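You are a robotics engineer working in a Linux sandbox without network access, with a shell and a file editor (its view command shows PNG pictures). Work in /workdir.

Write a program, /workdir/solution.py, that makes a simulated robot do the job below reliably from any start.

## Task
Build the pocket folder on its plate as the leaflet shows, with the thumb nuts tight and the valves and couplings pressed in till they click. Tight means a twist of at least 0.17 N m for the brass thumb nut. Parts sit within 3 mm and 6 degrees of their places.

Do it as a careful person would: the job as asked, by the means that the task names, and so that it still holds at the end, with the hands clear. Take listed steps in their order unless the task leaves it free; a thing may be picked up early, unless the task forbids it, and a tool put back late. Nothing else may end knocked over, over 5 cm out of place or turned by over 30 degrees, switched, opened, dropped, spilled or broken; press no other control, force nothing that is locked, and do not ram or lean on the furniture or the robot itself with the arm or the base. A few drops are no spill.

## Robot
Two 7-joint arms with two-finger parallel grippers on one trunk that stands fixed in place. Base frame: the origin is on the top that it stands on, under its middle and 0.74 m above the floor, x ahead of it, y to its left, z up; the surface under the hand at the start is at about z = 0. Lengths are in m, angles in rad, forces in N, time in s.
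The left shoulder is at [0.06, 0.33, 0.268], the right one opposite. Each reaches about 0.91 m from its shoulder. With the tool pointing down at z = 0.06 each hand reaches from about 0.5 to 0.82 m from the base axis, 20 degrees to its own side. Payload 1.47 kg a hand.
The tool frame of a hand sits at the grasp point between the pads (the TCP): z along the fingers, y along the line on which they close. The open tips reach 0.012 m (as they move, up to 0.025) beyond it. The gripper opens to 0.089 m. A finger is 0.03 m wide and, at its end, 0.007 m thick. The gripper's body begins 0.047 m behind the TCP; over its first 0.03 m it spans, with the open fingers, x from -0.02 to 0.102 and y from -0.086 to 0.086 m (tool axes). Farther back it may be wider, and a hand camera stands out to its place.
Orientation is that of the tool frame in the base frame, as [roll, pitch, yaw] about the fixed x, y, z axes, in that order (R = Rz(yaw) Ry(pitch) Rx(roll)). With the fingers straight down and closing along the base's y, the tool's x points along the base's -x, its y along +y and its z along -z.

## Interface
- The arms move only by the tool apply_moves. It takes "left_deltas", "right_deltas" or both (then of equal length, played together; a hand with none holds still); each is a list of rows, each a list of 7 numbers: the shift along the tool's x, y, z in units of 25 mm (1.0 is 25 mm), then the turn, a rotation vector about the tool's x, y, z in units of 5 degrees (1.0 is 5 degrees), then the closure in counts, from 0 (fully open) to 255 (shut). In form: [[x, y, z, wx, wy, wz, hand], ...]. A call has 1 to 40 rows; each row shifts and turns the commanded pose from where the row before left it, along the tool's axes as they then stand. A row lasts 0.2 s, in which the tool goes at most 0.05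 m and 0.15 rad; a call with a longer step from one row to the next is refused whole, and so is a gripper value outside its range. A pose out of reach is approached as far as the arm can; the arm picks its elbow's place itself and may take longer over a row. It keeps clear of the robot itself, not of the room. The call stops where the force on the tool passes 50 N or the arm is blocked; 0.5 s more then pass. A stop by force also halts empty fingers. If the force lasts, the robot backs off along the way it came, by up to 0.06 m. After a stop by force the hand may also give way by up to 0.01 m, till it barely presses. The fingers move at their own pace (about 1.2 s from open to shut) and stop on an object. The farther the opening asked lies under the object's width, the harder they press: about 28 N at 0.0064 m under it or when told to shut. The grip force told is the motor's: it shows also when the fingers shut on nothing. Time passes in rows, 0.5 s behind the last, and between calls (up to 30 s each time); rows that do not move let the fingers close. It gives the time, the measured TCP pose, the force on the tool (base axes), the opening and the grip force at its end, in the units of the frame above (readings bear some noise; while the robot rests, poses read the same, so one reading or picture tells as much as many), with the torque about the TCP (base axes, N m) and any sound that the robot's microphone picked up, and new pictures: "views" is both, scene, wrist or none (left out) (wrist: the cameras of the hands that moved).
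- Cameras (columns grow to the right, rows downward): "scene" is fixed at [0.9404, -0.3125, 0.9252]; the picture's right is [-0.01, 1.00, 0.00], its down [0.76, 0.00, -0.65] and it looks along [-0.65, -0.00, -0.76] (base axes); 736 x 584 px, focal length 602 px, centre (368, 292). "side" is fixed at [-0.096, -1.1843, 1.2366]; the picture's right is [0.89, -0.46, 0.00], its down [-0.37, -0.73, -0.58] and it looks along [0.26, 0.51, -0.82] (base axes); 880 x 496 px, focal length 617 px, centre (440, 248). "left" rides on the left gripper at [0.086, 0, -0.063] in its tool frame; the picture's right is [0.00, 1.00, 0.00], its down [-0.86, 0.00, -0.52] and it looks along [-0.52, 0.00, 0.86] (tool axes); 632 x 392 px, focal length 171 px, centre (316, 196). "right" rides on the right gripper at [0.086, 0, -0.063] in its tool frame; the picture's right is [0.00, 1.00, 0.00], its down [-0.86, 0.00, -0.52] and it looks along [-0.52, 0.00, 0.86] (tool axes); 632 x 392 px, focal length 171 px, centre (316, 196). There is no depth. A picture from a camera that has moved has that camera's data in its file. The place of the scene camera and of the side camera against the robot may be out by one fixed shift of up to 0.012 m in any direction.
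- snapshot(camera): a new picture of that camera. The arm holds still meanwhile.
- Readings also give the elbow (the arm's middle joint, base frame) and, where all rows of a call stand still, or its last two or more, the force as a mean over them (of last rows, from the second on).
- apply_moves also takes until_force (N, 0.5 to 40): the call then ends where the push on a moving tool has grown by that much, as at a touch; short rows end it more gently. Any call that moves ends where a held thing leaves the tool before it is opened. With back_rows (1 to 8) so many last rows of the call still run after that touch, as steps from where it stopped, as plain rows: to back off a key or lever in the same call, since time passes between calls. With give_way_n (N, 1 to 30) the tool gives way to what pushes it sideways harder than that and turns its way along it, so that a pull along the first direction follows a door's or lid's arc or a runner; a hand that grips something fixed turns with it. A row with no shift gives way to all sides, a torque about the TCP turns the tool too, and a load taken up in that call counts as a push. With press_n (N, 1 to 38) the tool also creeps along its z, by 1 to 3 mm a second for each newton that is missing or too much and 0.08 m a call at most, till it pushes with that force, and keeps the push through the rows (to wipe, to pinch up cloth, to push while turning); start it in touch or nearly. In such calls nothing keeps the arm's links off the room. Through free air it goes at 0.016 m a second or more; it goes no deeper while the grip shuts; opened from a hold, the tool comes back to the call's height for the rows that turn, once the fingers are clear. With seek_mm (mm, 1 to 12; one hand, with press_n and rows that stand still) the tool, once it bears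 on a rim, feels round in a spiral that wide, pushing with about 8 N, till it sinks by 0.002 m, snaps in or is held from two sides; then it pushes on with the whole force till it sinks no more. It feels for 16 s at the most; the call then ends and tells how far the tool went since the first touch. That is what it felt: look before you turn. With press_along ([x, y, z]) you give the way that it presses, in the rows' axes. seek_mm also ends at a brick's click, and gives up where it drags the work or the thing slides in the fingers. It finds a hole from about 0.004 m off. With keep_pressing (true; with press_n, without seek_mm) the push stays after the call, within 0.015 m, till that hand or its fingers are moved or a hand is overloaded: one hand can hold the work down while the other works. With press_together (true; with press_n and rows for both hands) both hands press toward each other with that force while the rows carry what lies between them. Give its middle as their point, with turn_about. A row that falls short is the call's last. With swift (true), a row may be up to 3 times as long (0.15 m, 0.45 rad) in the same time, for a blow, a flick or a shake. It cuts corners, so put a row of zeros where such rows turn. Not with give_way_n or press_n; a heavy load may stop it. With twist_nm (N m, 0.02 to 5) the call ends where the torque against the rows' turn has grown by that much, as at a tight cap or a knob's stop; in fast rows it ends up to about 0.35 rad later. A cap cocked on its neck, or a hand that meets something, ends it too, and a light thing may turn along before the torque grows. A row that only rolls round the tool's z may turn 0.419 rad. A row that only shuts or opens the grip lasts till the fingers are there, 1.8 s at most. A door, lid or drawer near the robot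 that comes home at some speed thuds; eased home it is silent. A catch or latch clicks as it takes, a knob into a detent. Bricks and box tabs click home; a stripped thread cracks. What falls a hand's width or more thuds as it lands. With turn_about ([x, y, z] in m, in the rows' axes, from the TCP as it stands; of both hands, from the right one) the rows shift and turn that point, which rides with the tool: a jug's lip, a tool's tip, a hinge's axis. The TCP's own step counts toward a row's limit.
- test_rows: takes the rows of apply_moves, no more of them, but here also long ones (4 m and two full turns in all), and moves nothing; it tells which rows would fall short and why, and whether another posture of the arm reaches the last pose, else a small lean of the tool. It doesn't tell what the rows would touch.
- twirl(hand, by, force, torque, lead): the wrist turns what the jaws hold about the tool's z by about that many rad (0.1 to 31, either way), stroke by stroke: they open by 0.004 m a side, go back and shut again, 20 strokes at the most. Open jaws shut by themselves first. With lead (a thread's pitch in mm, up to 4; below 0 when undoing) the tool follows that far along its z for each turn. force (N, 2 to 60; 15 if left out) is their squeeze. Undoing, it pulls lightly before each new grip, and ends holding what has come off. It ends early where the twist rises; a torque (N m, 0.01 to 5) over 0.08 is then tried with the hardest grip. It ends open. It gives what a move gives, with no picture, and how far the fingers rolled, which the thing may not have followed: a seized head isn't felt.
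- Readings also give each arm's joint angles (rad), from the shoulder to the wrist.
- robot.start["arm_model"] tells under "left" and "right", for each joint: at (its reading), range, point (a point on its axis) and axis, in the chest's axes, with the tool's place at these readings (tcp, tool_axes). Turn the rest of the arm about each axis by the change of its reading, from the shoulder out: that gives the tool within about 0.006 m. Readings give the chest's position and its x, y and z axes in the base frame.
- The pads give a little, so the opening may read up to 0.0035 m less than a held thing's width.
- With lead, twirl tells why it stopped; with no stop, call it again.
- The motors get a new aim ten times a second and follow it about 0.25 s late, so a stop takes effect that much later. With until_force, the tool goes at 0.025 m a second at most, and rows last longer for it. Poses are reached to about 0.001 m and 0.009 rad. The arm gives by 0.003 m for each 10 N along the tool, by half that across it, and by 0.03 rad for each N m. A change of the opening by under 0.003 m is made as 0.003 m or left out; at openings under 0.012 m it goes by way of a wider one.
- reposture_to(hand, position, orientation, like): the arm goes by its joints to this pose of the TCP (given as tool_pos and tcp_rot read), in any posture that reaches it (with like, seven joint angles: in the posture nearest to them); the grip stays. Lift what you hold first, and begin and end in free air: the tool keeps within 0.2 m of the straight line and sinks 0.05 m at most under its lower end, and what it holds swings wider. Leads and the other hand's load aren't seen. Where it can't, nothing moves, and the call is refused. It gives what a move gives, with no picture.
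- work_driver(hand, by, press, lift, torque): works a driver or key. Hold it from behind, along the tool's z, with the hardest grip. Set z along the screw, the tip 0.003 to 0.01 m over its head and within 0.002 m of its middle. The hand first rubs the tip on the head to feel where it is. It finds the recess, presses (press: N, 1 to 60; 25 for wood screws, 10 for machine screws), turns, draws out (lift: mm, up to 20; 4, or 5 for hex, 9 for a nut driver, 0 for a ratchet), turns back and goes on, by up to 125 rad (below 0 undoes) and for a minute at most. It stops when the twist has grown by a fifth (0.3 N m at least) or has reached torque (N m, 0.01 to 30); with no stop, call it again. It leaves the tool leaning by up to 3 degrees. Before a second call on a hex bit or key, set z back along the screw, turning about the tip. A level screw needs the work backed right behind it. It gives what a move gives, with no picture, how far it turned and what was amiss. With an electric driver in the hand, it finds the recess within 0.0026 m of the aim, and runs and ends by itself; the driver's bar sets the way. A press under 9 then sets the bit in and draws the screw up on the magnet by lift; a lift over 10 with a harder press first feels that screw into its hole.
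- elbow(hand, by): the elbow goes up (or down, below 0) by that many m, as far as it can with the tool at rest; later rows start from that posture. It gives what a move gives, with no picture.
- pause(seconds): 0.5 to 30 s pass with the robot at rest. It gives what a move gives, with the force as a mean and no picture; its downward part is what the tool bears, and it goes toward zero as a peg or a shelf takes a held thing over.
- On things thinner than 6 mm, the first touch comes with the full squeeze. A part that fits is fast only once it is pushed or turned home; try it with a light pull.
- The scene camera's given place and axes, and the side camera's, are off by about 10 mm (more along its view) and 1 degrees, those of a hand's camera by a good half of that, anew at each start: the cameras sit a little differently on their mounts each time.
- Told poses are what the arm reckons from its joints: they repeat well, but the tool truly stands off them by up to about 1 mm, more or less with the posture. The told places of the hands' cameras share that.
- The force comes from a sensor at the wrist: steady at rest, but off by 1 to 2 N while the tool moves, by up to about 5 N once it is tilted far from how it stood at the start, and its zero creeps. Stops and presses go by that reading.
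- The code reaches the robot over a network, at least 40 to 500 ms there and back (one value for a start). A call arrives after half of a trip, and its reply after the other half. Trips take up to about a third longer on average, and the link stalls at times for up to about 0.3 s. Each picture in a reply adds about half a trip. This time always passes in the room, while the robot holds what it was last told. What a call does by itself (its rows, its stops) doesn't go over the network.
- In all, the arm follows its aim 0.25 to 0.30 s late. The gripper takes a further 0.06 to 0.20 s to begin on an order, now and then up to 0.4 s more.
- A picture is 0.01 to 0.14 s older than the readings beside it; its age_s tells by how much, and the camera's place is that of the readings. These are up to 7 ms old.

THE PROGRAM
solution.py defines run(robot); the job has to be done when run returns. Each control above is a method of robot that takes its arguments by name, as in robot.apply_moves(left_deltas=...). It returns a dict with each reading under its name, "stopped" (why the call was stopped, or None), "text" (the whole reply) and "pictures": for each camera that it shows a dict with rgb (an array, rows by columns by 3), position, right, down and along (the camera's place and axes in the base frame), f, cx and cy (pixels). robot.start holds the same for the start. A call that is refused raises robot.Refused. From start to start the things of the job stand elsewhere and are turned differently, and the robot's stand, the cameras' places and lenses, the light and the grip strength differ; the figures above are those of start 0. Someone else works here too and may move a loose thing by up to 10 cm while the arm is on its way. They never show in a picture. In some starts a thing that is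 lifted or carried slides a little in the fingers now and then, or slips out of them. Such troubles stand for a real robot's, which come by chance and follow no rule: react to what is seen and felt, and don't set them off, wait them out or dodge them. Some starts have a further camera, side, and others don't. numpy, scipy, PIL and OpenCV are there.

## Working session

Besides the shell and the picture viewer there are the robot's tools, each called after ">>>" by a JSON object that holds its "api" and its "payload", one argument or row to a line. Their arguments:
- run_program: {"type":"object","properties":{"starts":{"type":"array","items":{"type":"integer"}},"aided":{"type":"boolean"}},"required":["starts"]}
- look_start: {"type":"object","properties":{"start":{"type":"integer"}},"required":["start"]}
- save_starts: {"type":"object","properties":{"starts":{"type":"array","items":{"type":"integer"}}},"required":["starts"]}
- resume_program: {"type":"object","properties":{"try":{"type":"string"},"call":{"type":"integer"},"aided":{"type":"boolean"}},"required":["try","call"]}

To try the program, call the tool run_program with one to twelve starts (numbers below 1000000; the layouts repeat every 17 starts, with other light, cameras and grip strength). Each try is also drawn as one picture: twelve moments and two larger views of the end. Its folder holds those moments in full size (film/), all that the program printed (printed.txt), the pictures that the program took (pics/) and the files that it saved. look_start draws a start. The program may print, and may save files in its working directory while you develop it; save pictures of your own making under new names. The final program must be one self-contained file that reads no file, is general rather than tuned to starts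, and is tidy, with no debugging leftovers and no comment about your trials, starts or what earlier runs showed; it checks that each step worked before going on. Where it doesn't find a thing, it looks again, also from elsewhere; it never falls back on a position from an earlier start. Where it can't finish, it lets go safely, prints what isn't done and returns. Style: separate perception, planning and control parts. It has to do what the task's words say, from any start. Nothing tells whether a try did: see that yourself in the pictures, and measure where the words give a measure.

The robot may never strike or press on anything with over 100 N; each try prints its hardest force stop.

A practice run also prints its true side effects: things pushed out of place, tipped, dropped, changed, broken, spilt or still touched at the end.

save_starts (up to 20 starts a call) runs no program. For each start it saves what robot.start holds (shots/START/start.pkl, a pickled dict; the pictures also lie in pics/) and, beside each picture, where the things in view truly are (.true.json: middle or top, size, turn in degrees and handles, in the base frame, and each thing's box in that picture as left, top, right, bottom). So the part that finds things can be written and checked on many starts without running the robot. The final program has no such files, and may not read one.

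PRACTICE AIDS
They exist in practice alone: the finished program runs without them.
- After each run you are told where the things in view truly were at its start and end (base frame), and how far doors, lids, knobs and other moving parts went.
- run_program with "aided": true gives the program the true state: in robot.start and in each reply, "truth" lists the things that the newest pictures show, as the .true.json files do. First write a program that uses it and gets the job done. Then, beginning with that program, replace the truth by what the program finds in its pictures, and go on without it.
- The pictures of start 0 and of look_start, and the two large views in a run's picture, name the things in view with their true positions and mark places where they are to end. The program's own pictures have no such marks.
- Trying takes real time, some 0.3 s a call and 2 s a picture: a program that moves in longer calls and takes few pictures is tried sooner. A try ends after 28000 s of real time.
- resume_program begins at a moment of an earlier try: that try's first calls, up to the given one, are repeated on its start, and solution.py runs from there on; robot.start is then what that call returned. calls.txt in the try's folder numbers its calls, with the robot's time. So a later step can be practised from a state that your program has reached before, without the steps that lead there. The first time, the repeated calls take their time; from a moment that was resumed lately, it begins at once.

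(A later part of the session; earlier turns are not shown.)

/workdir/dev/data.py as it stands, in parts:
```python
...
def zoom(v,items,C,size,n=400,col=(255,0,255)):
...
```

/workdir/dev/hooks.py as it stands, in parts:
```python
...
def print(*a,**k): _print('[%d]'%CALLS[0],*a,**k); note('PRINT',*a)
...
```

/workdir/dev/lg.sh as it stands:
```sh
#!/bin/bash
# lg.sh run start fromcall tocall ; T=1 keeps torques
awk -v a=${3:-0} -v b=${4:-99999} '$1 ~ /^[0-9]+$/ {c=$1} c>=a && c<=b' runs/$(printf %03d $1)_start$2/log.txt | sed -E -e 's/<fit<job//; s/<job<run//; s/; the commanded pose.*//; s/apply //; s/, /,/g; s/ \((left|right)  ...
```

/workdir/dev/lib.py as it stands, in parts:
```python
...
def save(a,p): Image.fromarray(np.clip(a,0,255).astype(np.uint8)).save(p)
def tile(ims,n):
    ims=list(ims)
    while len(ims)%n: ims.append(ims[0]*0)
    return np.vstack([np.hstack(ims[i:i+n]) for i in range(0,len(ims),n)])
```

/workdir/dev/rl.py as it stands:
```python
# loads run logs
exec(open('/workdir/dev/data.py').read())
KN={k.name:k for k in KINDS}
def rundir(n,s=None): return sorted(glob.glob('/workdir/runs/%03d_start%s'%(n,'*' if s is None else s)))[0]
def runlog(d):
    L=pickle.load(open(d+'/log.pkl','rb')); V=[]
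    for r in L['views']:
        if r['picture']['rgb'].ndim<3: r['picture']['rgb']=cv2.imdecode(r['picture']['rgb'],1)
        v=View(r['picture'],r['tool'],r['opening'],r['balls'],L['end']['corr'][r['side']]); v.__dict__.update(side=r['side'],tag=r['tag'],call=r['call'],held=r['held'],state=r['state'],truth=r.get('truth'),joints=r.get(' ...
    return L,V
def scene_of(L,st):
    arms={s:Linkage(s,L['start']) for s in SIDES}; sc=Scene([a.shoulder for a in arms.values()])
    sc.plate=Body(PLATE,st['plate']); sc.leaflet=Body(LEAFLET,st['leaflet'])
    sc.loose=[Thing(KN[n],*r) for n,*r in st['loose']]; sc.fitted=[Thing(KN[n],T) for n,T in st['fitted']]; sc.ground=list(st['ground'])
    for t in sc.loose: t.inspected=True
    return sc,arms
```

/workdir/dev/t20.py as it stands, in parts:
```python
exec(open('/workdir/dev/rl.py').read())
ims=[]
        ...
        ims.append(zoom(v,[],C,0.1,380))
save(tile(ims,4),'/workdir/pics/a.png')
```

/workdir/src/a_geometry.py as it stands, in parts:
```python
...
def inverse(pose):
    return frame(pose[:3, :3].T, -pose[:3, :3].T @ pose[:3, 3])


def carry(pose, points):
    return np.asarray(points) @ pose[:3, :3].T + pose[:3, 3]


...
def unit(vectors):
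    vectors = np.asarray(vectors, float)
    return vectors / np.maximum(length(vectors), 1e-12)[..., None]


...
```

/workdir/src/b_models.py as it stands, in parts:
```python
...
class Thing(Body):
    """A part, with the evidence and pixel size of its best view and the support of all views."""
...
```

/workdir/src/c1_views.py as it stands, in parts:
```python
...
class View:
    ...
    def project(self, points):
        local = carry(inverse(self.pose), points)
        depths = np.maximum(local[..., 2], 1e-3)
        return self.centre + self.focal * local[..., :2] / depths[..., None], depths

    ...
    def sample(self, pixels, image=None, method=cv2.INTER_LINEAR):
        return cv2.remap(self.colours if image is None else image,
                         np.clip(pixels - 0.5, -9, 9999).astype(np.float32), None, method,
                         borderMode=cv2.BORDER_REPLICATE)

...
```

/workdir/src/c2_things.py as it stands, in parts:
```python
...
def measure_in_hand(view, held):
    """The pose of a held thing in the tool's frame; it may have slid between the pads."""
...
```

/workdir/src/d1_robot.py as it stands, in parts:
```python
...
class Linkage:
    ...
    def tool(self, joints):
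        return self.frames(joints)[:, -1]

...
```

```bash
cd /workdir && for s in 43 44 45 46 47 48 36 53; do echo "== $s"; grep -A400 -m1 "_plan.*valve" runs/029_start$s/log.txt | grep "# _lower\|# push\|# _plan\|_find_hole [TF]\|PRINT\|snap$\|measure_in_hand" > /dev/null;  awk '/_plan.*(valve|coupling)/{p=1} /_plan.*manifold/{p=0} p' runs/029_start$s/log.txt | grep "# push\|# _plan\|_find_hole [TF]\|PRINT\|heard\|_lower height" | sed -E 's/^[0-9]+ [0-9]+s . apply (.*)\[.*\] F (\[[^]]*\]).*(heard.*)/      \1 \2 \3/; s/ off \[.*//; s/ cpu.*//' | cut -c1-110 | tr '\n' '|' | sed -E 's/ +/ /g; s/# _plan/\n/g'; echo; done
```

```text
== 43
 
 RELAY valve right c5.8 tilt0 op12 at [ 0.364 -0.475 0.007]| # _lower height -0.3| 
 valve left c5.7 tilt58 op12 at [ 0.042 -0.163 0.007]| # _lower height 7.9| # _find_hole True| # push False height -2.3| push<_press_home<_plug_in [0.4, 0.5, 15.8] heard: snap| # push True height 3.6| 
 RELAY red coupling left c2.5 tilt15 op12 at [ 0.38 -0.153 0.009]| # _lower height 0.0| 
 red coupling left c5.3 tilt58 op12 at [0.24 0.57 0.009]| # _lower height 9.5| # _find_hole True| # push False height -3.5| push<_press_home<_plug_in [2.6, -1.6, 18.9] heard: snap| # push True height -0.6| 
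 RELAY green coupling left c2.2 tilt0 op12 at [ 0.576 -0.146 0.009]| # _lower height 0.2| 
 green coupling left c5.2 tilt58 op12 at [0.24 0.571 0.009]| # _lower height 8.9| # _find_hole True| # push False height -3.3| push<_press_home<_plug_in [3.4, -0.7, 20.1] heard: snap| # push True height -0.8|PRINT fitted 6, clock 834|
== 44
 
 RELAY valve left c2.9 tilt-15 op12 at [ 0.336 -0.129 0.007]|PRINT valve: it lies otherwise than it seemed| 
 RELAY valve left c3.1 tilt-15 op12 at [ 0.335 -0.129 0.007]| # _lower height 0.2| 
 valve left c4.9 tilt58 op12 at [0.278 0.399 0.007]| # _lower height 7.8| # _find_hole True| push<_plug_in<_install [2.2, -1.2, 14.8] heard: snap| # push True height -2.4| 
 RELAY red coupling left c3.4 tilt15 op12 at [ 0.288 -0.362 0.009]| # _lower height -0.0| 
 red coupling right c7.8 tilt58 op12 at [0.276 0.48 0.009]| # _lower height 11.6| # push False height 4.3| # _lower height 8.9| # _find_hole True| # push False height 6.4| # push False height 10.0| # push False height 9.7| # push False height 9.6| # push False height 10.6| # push False height 9.8|PRINT STOP r a red coupling stands in its hole but doesn't click|PRINT fitted 5, clock 903|
== 45
 
 valve right c5.2 tilt58 op12 at [ 0.191 -0.189 0.007]| # _lower height 7.6| # _find_hole True| push<_plug_in<_install [-2.1, -0.7, 15.4] heard: snap| # push True height -3.7| 
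 RELAY red coupling left c0.9 tilt0 op12 at [ 0.299 -0.102 0.009]| # _lower height 0.2| 
 red coupling left c6.2 tilt58 op12 at [0.202 0.684 0.009]| # _lower height 9.3| # _find_hole True| # push False height -2.4| push<_press_home<_plug_in [0.3, 0.4, 0.5] heard: snap stopped in row 2 (left hand): the force on the to| # push True height -0.3| 
 RELAY green coupling left c1.0 tilt-0 op12 at [0.507 0.287 0.009]| # _lower height 0.4| 
 green coupling left c5.8 tilt58 op12 at [0.2 0.69 0.009]| # _lower height 7.5| # _find_hole True| push<_plug_in<_install [2.4, 0.1, 15.5] heard: snap| # push True height -1.8|PRINT fitted 6, clock 598|
== 46
 
 valve right c4.9 tilt58 op12 at [ 0.467 -0.126 0.007]| # _lower height 6.3| # _find_hole True| push<_plug_in<_install [0.5, -0.2, 10.7] heard: snap| # push True height -0.4| 
 RELAY red coupling left c1.0 tilt-0 op12 at [0.32 0.016 0.009]| # _lower height 0.5| 
 red coupling right c6.9 tilt58 op12 at [ 0.079 -0.157 0.009]| # _lower height 10.0| # push False height 2.5| # _lower height 10.2| # push False height 2.7| # _lower height 10.0| # push False height 2.5| # _find_hole True| # push False height -2.4|PRINT red coupling: it doesn't stand in its hole|PRINT STOP r no red coupling was found that can be taken|PRINT fitted 4, clock 1012|
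== 47
 
 RELAY valve left c3.4 tilt-15 op12 at [ 0.326 -0.369 0.007]| # _lower height -0.1| 
 valve left c6.3 tilt58 op12 at [ 0.199 -0.159 0.007]| # _lower height 8.5| # _find_hole True| # push False height -2.3| push<_press_home<_plug_in [-0.4, 2.3, 14.6] heard: snap| # push True height -1.0|
== 48
 
 RELAY valve right c0.8 tilt-0 op12 at [ 0.28 -0.043 0.007]| # _lower height -0.3| 
 valve right c6.2 tilt58 op12 at [ 0.439 -0.279 0.007]| # _lower height 7.7| # _find_hole True| push<_plug_in<_install [2.8, 2.8, 14.4] heard: snap| # push True height -1.6| 
 RELAY red coupling right c0.8 tilt0 op12 at [ 0.568 -0.151 0.009]| # _lower height -0.2| 
 RELAY red coupling right c5.1 tilt0 op12 at [ 0.438 -0.276 0.009]| # _lower height 11.6|PRINT STOP r no red coupling was found that can be taken|PRINT fitted 4, clock 643|
== 36
 
 RELAY valve left c2.4 tilt-0 op12 at [ 0.147 -0.002 0.007]| # _lower height -0.3| 
 valve left c4.7 tilt58 op12 at [0.44 0.521 0.007]| # _lower height 7.0| # _find_hole True| push<_plug_in<_install [1.0, 0.2, 13.9] heard: snap| # push True height -0.8| 
 red coupling right c7.2 tilt58 op12 at [ 0.395 -0.116 0.009]| # _lower height 12.1| # push False height 4.9| # _lower height 11.9| # push False height 4.9| # _lower height 8.0| # _find_hole True| push<_plug_in<_install [1.2, 1.2, 14.3] heard: snap| # push True height -0.6| 
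 RELAY green coupling right c0.5 tilt-0 op12 at [ 0.427 -0.197 0.009]| # _lower height 0.2| 
 green coupling left c6.1 tilt58 op12 at [ 0.401 -0.194 0.009]| # _lower height 8.7| # _find_hole True| # push False height -2.7| push<_press_home<_plug_in [0.6, -0.2, 15.9] heard: snap| # push True height 2.2|PRINT fitted 6, clock 765|
== 53
 
 RELAY valve left c2.3 tilt-0 op12 at [ 0.147 -0.002 0.007]| # _lower height 0.0| 
 valve left c4.7 tilt58 op12 at [0.441 0.524 0.007]| # _lower height 7.8| # _find_hole True| # push False height -2.1| push<_press_home<_plug_in [1.0, 0.9, 14.6] heard: snap| # push True height -0.6| 
 red coupling right c7.2 tilt58 op12 at [ 0.395 -0.116 0.009]| # _lower height 8.5| # _find_hole True| # push False height -3.3| push<_press_home<_plug_in [-1.2, -1.9, 1.6] heard: snap stopped in row 3 (right hand): the force on the| # push True height -1.1| 
 RELAY green coupling right c0.4 tilt-0 op12 at [ 0.427 -0.197 0.009]| # _lower height 0.0| 
 green coupling left c6.4 tilt58 op12 at [ 0.401 -0.204 0.009]| # _lower height 8.5| # _find_hole True| push<_plug_in<_install [1.7, -2.0, 15.5] heard: snap| # push True height -1.4|PRINT fitted 6, clock 616|
```

```bash
cd /workdir && cat > dev/t21.py <<'E'
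exec(open('/workdir/dev/rl.py').read())
n=int(sys.argv[1]); ims=[]
for s in sys.argv[2:]:
    L,V=runlog(rundir(n,s))
    for v in V:
        if v.held and 'coupling' in v.held[0] and '_install' in v.tag:
            T=v.tool@v.held[1]; im=zoom(v,[],carry(T,(0,0,0.008)),0.06,250); cv2.putText(im,'%s %d'%(s,v.call),(2,12),0,0.4,(255,255,0),1); ims.append(im)
save(tile(ims,6),'/workdir/pics/a.png')
E
OMP_NUM_THREADS=1 python dev/t21.py 29 43 44 45 46 36 53; grep -B14 -A2 "heard: snap stopped" runs/029_start45/log.txt runs/029_start53/log.txt | sed -E 's/runs.029_//; s/log.txt//; s/apply push<_press_home<_plug_in//; s/ T \[[^]]*\]//' | cut -c1-200
```

```text
start45/-243 476s l apply reach<_press_home<_plug_in [448.4 219.2  87.4] F [0.7, 0.0, -0.1] w 0.032
start45/-244 478s l apply set_opening<shut_on<_press_home [448.4 219.2  87.4] F [0.8, 0.0, 0.3] w 0.0099
start45/-245 479s l  [448.9 219.1  87.4] F [-1.6, 0.7, 5.5] w 0.0099
start45/-246 481s l  [449.3 219.1  87.3] F [-0.5, -0.2, 6.7] w 0.0099
start45/-247 482s l  [449.5 219.3  87.3] F [1.1, -0.1, 9.7] w 0.0099
start45/-248 484s l  [449.3 219.4  87.2] F [1.8, 0.4, 11.1] w 0.0099
start45/-249 486s l  [449.  219.1  87. ] F [2.8, 0.2, 12.3] w 0.0099
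start45/-250 488s l  [448.9 218.6  86.9] F [0.7, -0.3, 17.1] w 0.0099
start45/-251 490s l  [448.7 218.8  86.1] F [1.7, -0.3, 17.4] w 0.0099
start45/-252 491s l  [448.6 219.2  85.4] F [1.3, -1.8, 18.7] w 0.0099
start45/-253 493s l  [449.1 219.3  85.1] F [-0.3, -0.3, 21.8] w 0.0099
start45/-254 494s l  [449.4 218.9  85.1] F [-0.3, 0.2, 25.4] w 0.0099
start45/-255 496s l  [449.4 219.2  84.8] F [0.8, -0.6, 27.0] w 0.0099
start45/-256 497s l  [449.3 219.   84.7] F [1.2, 0.7, 28.7] w 0.0099
start45/:257 499s l  [448.4 219.7  81.3] F [0.3, 0.4, 0.5] w 0.0099 heard: snap stopped in row 2 (left hand): the force on the tool passed its limit at 50 N (the readings are from after the stop); the
start45/-   # push True height -0.3
start45/-258 500s l apply set_opening<_press_home<_plug_in [449.4 219.9  81.1] F [0.9, 0.1, 0.0] w 0.032
--
start53/-280 496s r  [473.2 120.7  87.6] F [-0.8, -1.2, 5.8] w 0.0099
start53/-281 497s r  [473.2 120.7  87.6] F [-1.4, -2.1, 9.1] w 0.0099
start53/-282 498s r  [473.3 120.8  87.6] F [-0.1, -0.7, 9.3] w 0.0099
start53/-283 499s r  [473.2 120.8  87.6] F [-0.1, -1.2, 11.6] w 0.0099
start53/-284 500s r  [473.2 120.7  87.6] F [-0.3, -0.3, 12.6] w 0.0099
start53/-285 502s r  [473.2 120.8  87.5] F [0.0, 0.2, 14.7] w 0.0099
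start53/-286 503s r  [473.2 120.8  87.5] F [-0.3, -0.1, 16.1] w 0.0099
start53/-287 504s r  [473.  120.8  87.2] F [0.3, -0.3, 17.9] w 0.0099
start53/-288 505s r  [473.  120.3  86.6] F [-0.1, 0.2, 19.2] w 0.0099
start53/-289 506s r  [473.  120.3  85.1] F [-0.1, 0.1, 18.5] w 0.0099
start53/-290 508s r  [472.9 120.6  84.7] F [-0.7, -1.0, 21.4] w 0.0099
start53/-291 509s r  [473.6 120.8  84.4] F [-1.0, -2.5, 22.8] w 0.0099
start53/-292 510s r  [473.4 120.7  84.3] F [-1.1, -2.2, 24.2] w 0.0099
start53/-293 511s r  [473.1 120.7  84.2] F [-0.6, -1.9, 26.6] w 0.0099
start53/:294 512s r  [472.3 119.   80.5] F [-1.2, -1.9, 1.6] w 0.0099 heard: snap stopped in row 3 (right hand): the force on the tool passed its limit at 50 N (the readings are from after the stop); 
start53/-   # push True height -1.1
start53/-295 513s r apply set_opening<_press_home<_plug_in [473.1 120.2  80.6] F [0.0, -1.1, 0.2] w 0.032
```

View /workdir/pics/a.png

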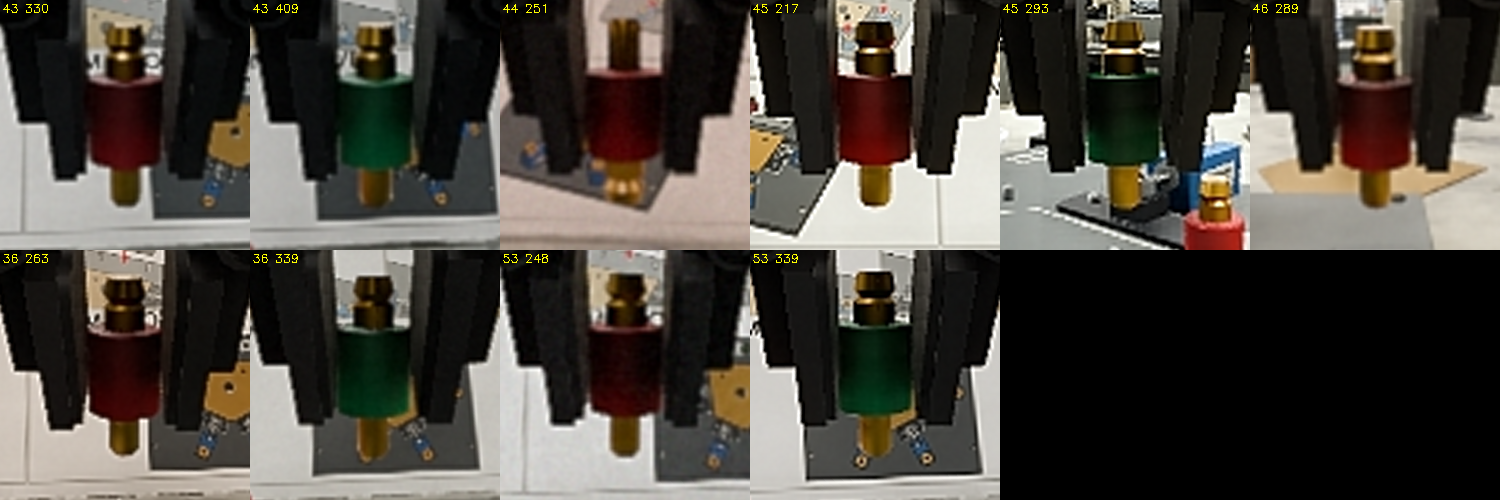

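```bash
cd /workdir && W=150 dev/lg.sh 29 46 278 345 | grep -v "travel<park" | head -80; W=150 dev/lg.sh 29 48 205 262 | grep -v "travel<\|look<look"
```

```text
278 550s r lift<_take<fit [ 8.7 -157.4 112.1] F [0.5,-0.7,-0.3] w 0.0177
278 REFUSED reposture_to travel<arrive<_bring it found no way there; nothing [-0.081 -0.405 0.25 ] [-1.95 -0.26 -0.8 2.33 0.03 2. 2.38]
279 554s r repos travel<arrive<_bring [ -70.1 -296.8 128.1] F [0.5,-0.4,-0.4] w 0.0177 q [-1.929,0.197,-1.276,2.529,0.005,1.646,2.354]
280 557s r repos travel<arrive<_bring [ -81. -404.9 249.9] F [0.4,-0.8,-0.3] w 0.0177 q [-1.937,-0.264,-0.81,2.332,0.033,2.002,2.386]
280 REFUSED reposture_to travel<arrive<_bring it found no way there; nothing [ 0.113 -0.275 0.475] [-1.9 -1.13 0.07 1.94 0.13 2.71 2.38]
281 558s r repos travel<arrive<_bring [ -8.2 -399.1 404.4] F [0.6,-0.8,-0.2] w 0.0177 q [-1.93,-0.696,-0.365,2.136,0.08,2.356,2.384]
281 REFUSED reposture_to travel<arrive<_bring it found no way there; nothing [ 0.113 -0.275 0.475] [-1.9 -1.13 0.07 1.94 0.13 2.71 2.38]
282 559s r repos travel<arrive<_bring [ 50. -348.2 456. ] F [0.3,-0.7,-0.8] w 0.0177 q [-1.93,-0.913,-0.143,2.039,0.099,2.532,2.372]
283 560s r repos travel<arrive<_bring [ 113.2 -274.7 474.7] F [0.5,-0.9,-0.4] w 0.0177 q [-1.923,-1.133,0.066,1.939,0.119,2.709,2.356]
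284 562s r repos travel<arrive<_bring [ 179.8 -475. 479.2] F [0.4,-0.7,-0.6] w 0.0177 q [-1.258,-0.642,0.155,1.813,0.112,2.154,2.391]
285 564s r repos travel<arrive<_bring [ 465.1 -459.5 410.7] F [0.5,-0.9,-0.2] w 0.0177 q [-0.637,-0.155,0.258,1.679,0.099,1.607,2.398]
286 565s r repos travel<arrive<_bring [ 640.3 -115.5 284.3] F [0.5,-1.3,-0.7] w 0.0177 q [0.023,0.328,0.325,1.55,0.087,1.059,2.398]
287 567s r repos travel<arrive<_bring [448.9 301.8 126.5] F [0.3,-0.8,-0.1] w 0.0177 q [0.649,0.81,0.428,1.426,0.08,0.503,2.4]
288 568s r reach<arrive<_bring [449.5 301.5 111. ] F [0.4,-1.1,-0.4] w 0.0177
289 snap right _line_up<fit view 50
 # measure_in_hand ev 0.58 (was 0.41) moved [-2.2 0. 5.3 -0. -2.4 -0. ]
 # measure_seated ev 0.92 [-0.3 0. 0.2 -0. 0. -0. ]
290 570s r reach<_line_up [449.4 296.8 86.2] F [0.5,-0.6,-0.5] w 0.0177
291 571s r reach<_find_hole [449.3 296.9 85. ] F [0.6,-0.8,-0.5] w 0.0177
292 573s r touch<_lower<_find_hole [449.9 297.4 79.8] F [0.2,-0.8,0.3] w 0.0177 stopped in row 6: touch
 # _lower height 10.0 off [ 0.9 -0.7 10. -0.3 -0.2 0.3]
293 574s r push<_find_hole [449.7 296.7 79.7] F [0.5,0.1,2.0] w 0.0177
294 575s r push<_find_hole [449.8 297.7 79.8] F [0.1,-2.8,5.3] w 0.0177
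295 576s r push<_find_hole [449.8 297.5 79.7] F [0.1,-1.1,5.6] w 0.0177
296 578s r push<_find_hole [449.8 297.5 79.6] F [-0.6,-2.2,8.0] w 0.0177
297 579s r push<_find_hole [449.8 297.3 79.6] F [0.4,-0.5,0.7] w 0.0177
 # push False height 2.5
298 580s r reach<_find_hole [451. 296.9 85.5] F [0.5,-1.0,-0.7] w 0.0177
299 582s r touch<_lower<_find_hole [450.8 296.9 79.9] F [0.5,-0.5,0.0] w 0.0177 stopped in row 6: touch
 # _lower height 10.2 off [ 0.5 -1.5 10.2 -0.1 -0.4 0.4]
300 583s r push<_find_hole [450.8 297.1 80. ] F [0.4,-0.5,2.2] w 0.0177
301 584s r push<_find_hole [451.1 296.9 79.8] F [-0.3,-2.2,4.2] w 0.0177
302 585s r push<_find_hole [451.1 297. 79.8] F [0.1,-0.9,4.7] w 0.0177
303 587s r push<_find_hole [451.1 297.4 79.9] F [0.0,-1.8,7.0] w 0.0177
304 588s r push<_find_hole [451. 297.1 79.8] F [0.2,-0.9,7.6] w 0.0177
305 589s r push<_find_hole [451. 296.9 79.8] F [0.1,-0.8,0.4] w 0.0177
 # push False height 2.7
306 590s r reach<_find_hole [447.4 296.4 85.7] F [0.5,-0.9,-0.7] w 0.0177
307 592s r touch<_lower<_find_hole [447.7 297.2 79.8] F [0.3,-1.2,0.3] w 0.0177 stopped in row 6: touch
 # _lower height 10.0 off [ 0.7 1.5 10. -0.1 -0.3 -0. ]
308 593s r push<_find_hole [447.5 296.7 79.9] F [0.5,-0.6,1.7] w 0.0177
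309 594s r push<_find_hole [447.6 296.7 79.8] F [-0.4,-2.0,4.3] w 0.0177
310 596s r push<_find_hole [448.3 297.9 79.5] F [-0.5,-2.2,5.5] w 0.0177
311 597s r push<_find_hole [447.8 297.8 79.5] F [0.8,-0.7,6.6] w 0.0177
312 598s r push<_find_hole [448.2 297.5 79.6] F [1.1,1.2,7.1] w 0.0177
313 600s r push<_find_hole [448.2 297.5 79.5] F [0.9,-0.1,9.3] w 0.0177
314 601s r push<_find_hole [448.1 297.4 79.6] F [0.4,-1.0,0.8] w 0.0177
 # push False height 2.5
 # _find_hole True off [ 1. 1.1 9.9 -0.1 -0.4 -0. ]
315 602s r push<_plug_in [448.2 297.5 79.5] F [-0.1,-1.6,2.8] w 0.0177
316 603s r push<_plug_in [448.5 297.8 79.5] F [-0.5,-2.1,4.0] w 0.0177
317 604s r push<_plug_in [448.4 297.8 79.4] F [0.6,0.7,4.7] w 0.0177
318 606s r push<_plug_in [448.4 298. 79.5] F [1.2,-0.4,5.7] w 0.0177
319 607s r push<_plug_in [448.4 297.8 79.5] F [1.2,0.0,7.6] w 0.0177
320 608s r push<_plug_in [448.4 297.8 79.5] F [0.9,-0.5,8.6] w 0.0177
321 609s r push<_plug_in [448.5 297.9 79.5] F [1.2,0.2,10.0] w 0.0177
322 610s r push<_plug_in [448.6 298. 79.6] F [0.7,-0.8,11.2] w 0.0177
323 612s r push<_plug_in [448.4 297.7 79.4] F [1.2,-0.1,13.3] w 0.0177
324 613s r push<_plug_in [448.4 298.3 79.5] F [1.3,0.2,13.9] w 0.0177
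325 614s r push<_plug_in [448.2 298.9 79.2] F [-0.5,-1.0,16.3] w 0.0177
326 615s r push<_plug_in [448.2 298.6 79.1] F [0.8,1.3,16.6] w 0.0177
327 617s r push<_plug_in [448.2 298.5 79. ] F [0.4,0.9,17.8] w 0.0177
328 618s r push<_plug_in [448.2 297.8 78. ] F [-0.3,0.1,18.8] w 0.0177
329 619s r push<_plug_in [448.2 298.5 75.9] F [-0.1,-0.4,18.3] w 0.0177
330 620s r push<_plug_in [448.2 298.7 75.5] F [0.1,-0.3,19.3] w 0.0177
331 622s r push<_plug_in [448.4 299.4 75. ] F [-0.2,-0.3,20.1] w 0.0177
332 623s r push<_plug_in [448.4 299.1 74.7] F [0.0,1.7,20.8] w 0.0177
333 624s r push<_plug_in [448.5 299.1 74.6] F [0.7,1.3,21.5] w 0.0177
334 625s r push<_plug_in [448.5 299. 74. ] F [1.1,2.0,22.2] w 0.0177
335 626s r push<_plug_in [448.4 299.1 73.4] F [1.2,0.5,23.2] w 0.0177
336 628s r push<_plug_in [448.2 299.8 72. ] F [1.2,1.4,23.2] w 0.0177
337 629s r push<_plug_in [448.3 299.7 70.9] F [1.5,1.6,23.1] w 0.0177
338 630s r push<_plug_in [448.5 300.2 69.2] F [1.7,2.6,23.3] w 0.0177
339 632s r push<_plug_in [448.3 299.8 69. ] F [0.6,-0.9,0.0] w 0.0177
 # push False height -2.4
340 633s r set_opening<let_go<_leave [448.4 299.8 69. ] F [0.6,-0.8,-0.3] w 0.0248
341 635s r _leave<_plug_in [448.3 300.2 114.1] F [0.4,-1.0,-0.7] w 0.0248
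345 643s l set_opening<_press_home<_plug_in [ 59.6 700.4 380. ] F [0.3,-0.1,-0.5] w 0.0315
205 464s r reach<_find_hole [357.4 297. 84.8] F [0.8,1.5,-0.3] w 0.0136
206 466s r touch<_lower<_find_hole [357.1 297. 77.7] F [0.9,1.8,-0.8] w 0.0136 stopped in row 6: touch
 # _lower height 7.7 off [ 0. 0.1 7.7 0.1 -0. -0.1]
 # _find_hole True off [ 0. 0.1 7.7 0.1 -0. -0.1]
207 467s r push<_plug_in [357.2 297.3 78.1] F [0.8,1.7,1.9] w 0.0136
208 469s r push<_plug_in [357.2 297.2 78. ] F [0.6,1.9,4.2] w 0.0136
209 470s r push<_plug_in [357.3 297.5 77.8] F [0.3,1.6,5.4] w 0.0136
210 472s r push<_plug_in [357.5 297.2 77.3] F [0.1,0.1,6.7] w 0.0136
211 474s r push<_plug_in [357.2 297.6 76. ] F [0.5,1.5,5.9] w 0.0136
212 475s r push<_plug_in [357.5 297.1 75.7] F [1.0,2.5,6.8] w 0.0136
213 477s r push<_plug_in [357.4 297.4 75.6] F [0.4,1.2,9.2] w 0.0136
214 478s r push<_plug_in [357.2 297.3 75.5] F [1.5,2.5,9.6] w 0.0136
215 480s r push<_plug_in [357.2 297.3 75.3] F [1.1,1.9,10.8] w 0.0136
216 481s r push<_plug_in [357.6 297.4 74.8] F [1.1,1.0,12.9] w 0.0136
217 483s r push<_plug_in [357.3 297.4 74.4] F [0.6,-0.2,14.2] w 0.0136
218 484s r push<_plug_in [357.3 297.5 74.4] F [1.0,1.1,14.9] w 0.0136
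219 486s r push<_plug_in [357.3 297.4 73.9] F [2.1,2.4,16.1] w 0.0136
220 488s r push<_plug_in [357.6 297.5 73.7] F [2.1,1.8,17.2] w 0.0136
221 489s r push<_plug_in [357.5 296.9 69.9] F [2.8,2.8,14.4] w 0.0136 heard: snap
222 491s r push<_plug_in [357.4 296.5 69.9] F [0.6,0.8,0.6] w 0.0136
 # push True height -1.6
223 492s r set_opening<let_go<_leave [357.5 296.7 70.7] F [1.0,1.3,-0.1] w 0.0209
224 494s r _leave<_plug_in [357.9 296.8 115.3] F [1.1,1.5,-0.2] w 0.0209
 # search True lacks [('cylinder',1)]
 # _plan manifold left c0.6 tilt0 op12 at [0.489 0.608 0.011]
229 505s l set_opening<_take<fit [ 60.1 699.8 379.6] F [0.5,-0.3,0.0] w 0.0425
231 510s l reach<arrive<_take [488.6 607.5 75.6] F [0.3,-0.1,0.0] w 0.0425
232 snap left _take<fit view 43
 # confirm True ev 0.86 sup 457 [0.4897 0.608 0.0111] cpu 1.1
233 514s l reach<_take<fit [489.5 607.4 75.7] F [0.3,0.0,0.1] w 0.0425
234 517s l reach<_take<fit [489.7 607.6 30.4] F [0.3,-0.2,0.1] w 0.0425
235 519s l set_opening<shut_on<squeeze [489.7 607.7 30.6] F [0.0,-0.4,0.1] w 0.0299
236 521s l reach<_take<fit [489.6 608.4 75.9] F [0.5,-0.1,-1.8] w 0.0299
237 522s l lift<_take<fit [489.3 607.9 115.5] F [0.3,-0.1,-1.9] w 0.0299
240 528s l reach<arrive<_bring [448.9 200.1 90. ] F [0.2,-0.3,-1.9] w 0.0299
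241 snap left _line_up<fit view 44
 # measure_in_hand ev 0.82 (was 0.82) moved [ 0.3 -0.2 -0.6 0. 0.5 0. ]
242 530s l reach<_line_up [448.8 198.9 63.4] F [0.2,-0.3,-1.6] w 0.0299
243 534s l touch<_lower<_find_pins [448.8 199.1 45. ] F [0.2,0.2,-2.1] w 0.0299 stopped in row 11: touch
 # _lower height 1.1 off [ 0.5 -0.1 1.1 -0.1 0.1 -0. ]
244 536s l set_opening<let_go<_leave [448.8 199.1 45. ] F [0.2,-0.2,0.1] w 0.0363
245 537s l _leave<fit [448.6 198.9 89.5] F [0.1,-0.1,0.1] w 0.0363
246 snap left _verify<fit view 45
247 539s l lift<_verify [449.3 199.3 109.5] F [0.4,-0.1,-0.2] w 0.0363
 # measure_seated ev 0.90 [ 0.2 0.2 0.1 0. -0. -0. ]
 # measure_seated ev 0.79 [-1.1 0.2 -0.1 -0. -0. -0. ]
 # measure_seated ev 0.32 [ 1.6 -0.2 0. -0. 0. 0. ]
 # measure_seated ev 0.90 [-0.3 -0.2 0.1 -0. -0. -0. ]
 # stands_at manifold True
 # search True lacks [('cylinder',1)]
 # _plan RELAY red coupling right c0.8 tilt0 op12 at [ 0.568 -0.151 0.009] cpu 2.3
250 549s r set_opening<_take<fit [ 60.4 -699.7 380. ] F [1.0,0.1,0.0] w 0.0288
254 557s r reach<arrive<_take [ 567.5 -151.4 72. ] F [0.9,0.1,0.1] w 0.0288
255 snap right _take<fit view 46
 # confirm True ev 0.61 sup 424 [ 0.5667 -0.1508 0.0085] cpu 1.5
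256 561s r reach<_take<fit [ 566.3 -151.1 71.2] F [1.0,0.1,0.1] w 0.0288
257 564s r reach<_take<fit [ 566.4 -151.1 26.6] F [1.0,0.3,0.2] w 0.0288
258 566s r set_opening<shut_on<squeeze [ 566.3 -151.1 26.6] F [0.8,0.2,0.2] w 0.0176
259 568s r reach<_take<fit [ 566.6 -151.7 71.5] F [1.0,0.2,-0.1] w 0.0176
260 570s r lift<_take<fit [ 566.3 -150.7 112.2] F [1.0,0.3,-0.1] w 0.0176
262 575s r reach<arrive<_bring [ 439.9 -280.4 71.7] F [1.0,0.4,0.1] w 0.0176
```

```bash
cd /workdir && cat > dev/t22.py <<'E'
exec(open('/workdir/dev/rl.py').read())
ims=[]
for s,c in ((45,217),(36,339),(53,339),(46,289)):
    L,V=runlog(rundir(29,s))
    v=[v for v in V if v.call==c][0]; k=KN[v.held[0]]
    e,p=measure_in_hand(v,Thing(k,v.held[1])); T=v.tool@p; print(e,np.round(p[:3,3]/MM,1),np.round(carry(inverse(T),v.eye)/MM))
    # rectify onto the plane through the axis that faces the eye
    eye=carry(inverse(T),v.eye); r=unit(np.cross(Z,eye)); g=np.arange(-15,15,0.06)*MM; h=np.arange(36,-16,-0.06)*MM
    P=carry(T,g[None,:,None]*r+h[:,None,None]*Z); im=np.clip(v.sample(v.project(P)[0],method=cv2.INTER_CUBIC)*1.3,0,255).astype(np.uint8).copy()
    for z in range(-15,36,5): cv2.line(im,(0,int((36-z)/0.06)),(40,int((36-z)/0.06)),(255,255,0)); cv2.putText(im,str(z),(42,int((36-z)/0.06)+4),0,0.4,(255,255,0))
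    for x in (-4.7,-3.75,3.75,4.7):
        im[::12,int((x+15)/0.06)]=(0,255,255)
    ims.append(im[:,50:-50] if False else im)
save(np.hstack(ims)[:, :],'/workdir/pics/a.png')
print(L['truth'][:1], [t for t in L['truth'] if 'coupling' in t['name']][:1] if 'name' in L['truth'][0] else '')
E
OMP_NUM_THREADS=1 python dev/t22.py
```

```text
0.5926028521379301 [-0.6 -0.1 35. ] [-130.    2.   26.]
0.5427014254683085 [-0.7  0.2 36. ] [-111.    1.   33.]
0.5292550988059981 [-1.2  0.1 35.1] [-126.    3.   35.]
0.5799789842594668 [-3.5  0.  40.9] [-132.   -1.   43.]
[{'name': 'pocket template', 'centre': [0.435, 0.56, 0.013], 'size': [0.132, 0.138, 0.025], 'yaw': -38.0, 'tilt': 0, 'foot_top_z': [0.0, 0.025]}] []
```

View /workdir/pics/a.png

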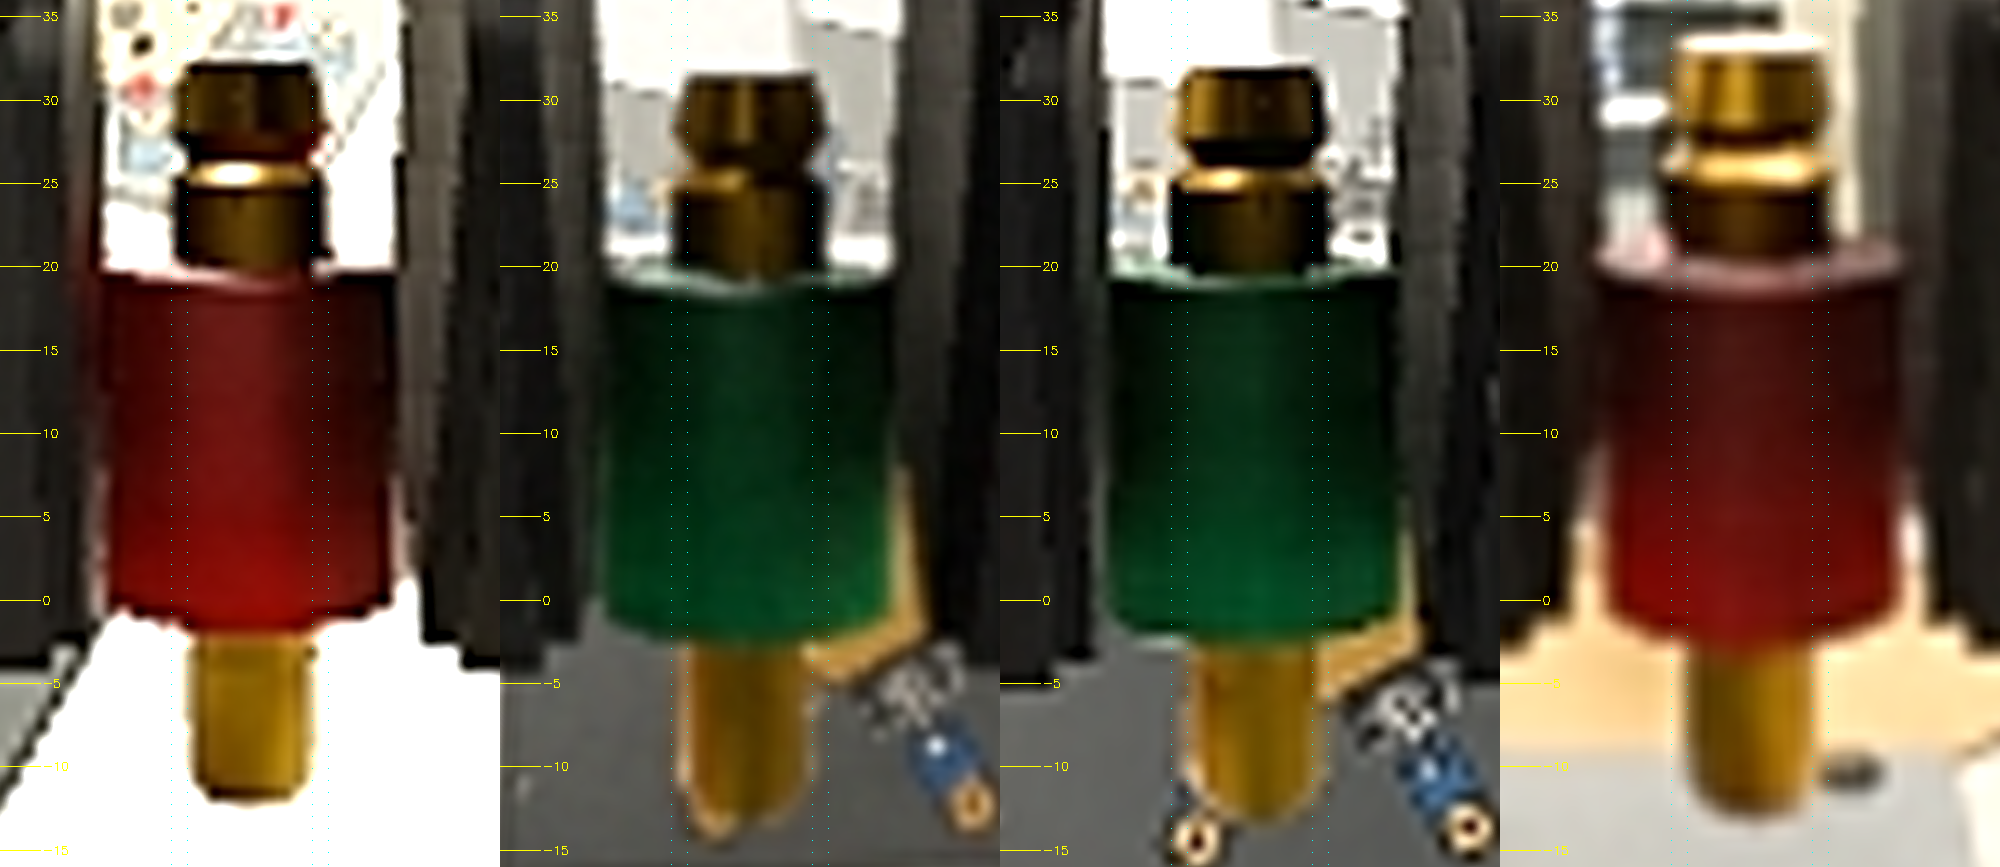

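```bash
cd /workdir; ls; wc -l src/*.py dev/*.py; cat solution.py
```

```text
bak
data
dev
pics
runs
shots
solution.py
src
start0
   258 src/a_geometry.py
   290 src/b_models.py
   303 src/c1_views.py
   178 src/c2_things.py
   145 src/c3_scene.py
   112 src/d1_robot.py
   166 src/d2_paths.py
   285 src/d3_transfers.py
   193 src/e1_hand.py
   196 src/e2_rig.py
   286 src/f_fitter.py
    44 src/g_job.py
    70 dev/ba_parts.py
    55 dev/ba_parts2.py
    24 dev/ba_pins.py
    36 dev/ba_plate.py
    34 dev/ba_plate14.py
    53 dev/base.py
    49 dev/carve.py
    49 dev/core.py
    22 dev/crops.py
    33 dev/data.py
     6 dev/ed.py
    44 dev/ex.py
    98 dev/hooks.py
     9 dev/lib.py
    15 dev/look.py
    16 dev/m1.py
    13 dev/m2.py
     7 dev/mont.py
    29 dev/p1.py
    19 dev/p2.py
    29 dev/p3.py
    16 dev/rl.py
     8 dev/show.py
    12 dev/spies.py
    14 dev/t1.py
    32 dev/t10.py
     6 dev/t11.py
     7 dev/t12.py
    21 dev/t13.py
    11 dev/t14.py
    30 dev/t15.py
    14 dev/t16.py
    13 dev/t17.py
     8 dev/t18.py
    13 dev/t19.py
    13 dev/t2.py
     8 dev/t20.py
     8 dev/t21.py
    15 dev/t22.py
    18 dev/t3.py
    13 dev/t4.py
    30 dev/t5.py
    11 dev/t6.py
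    15 dev/t7.py
    13 dev/t8.py
    12 dev/t9.py
    32 dev/v.py
    10 dev/x1.py
  3569 total
exec(open('/workdir/dev/hooks.py').read())
run=only('b0','c0','v0','m','r','g')
```

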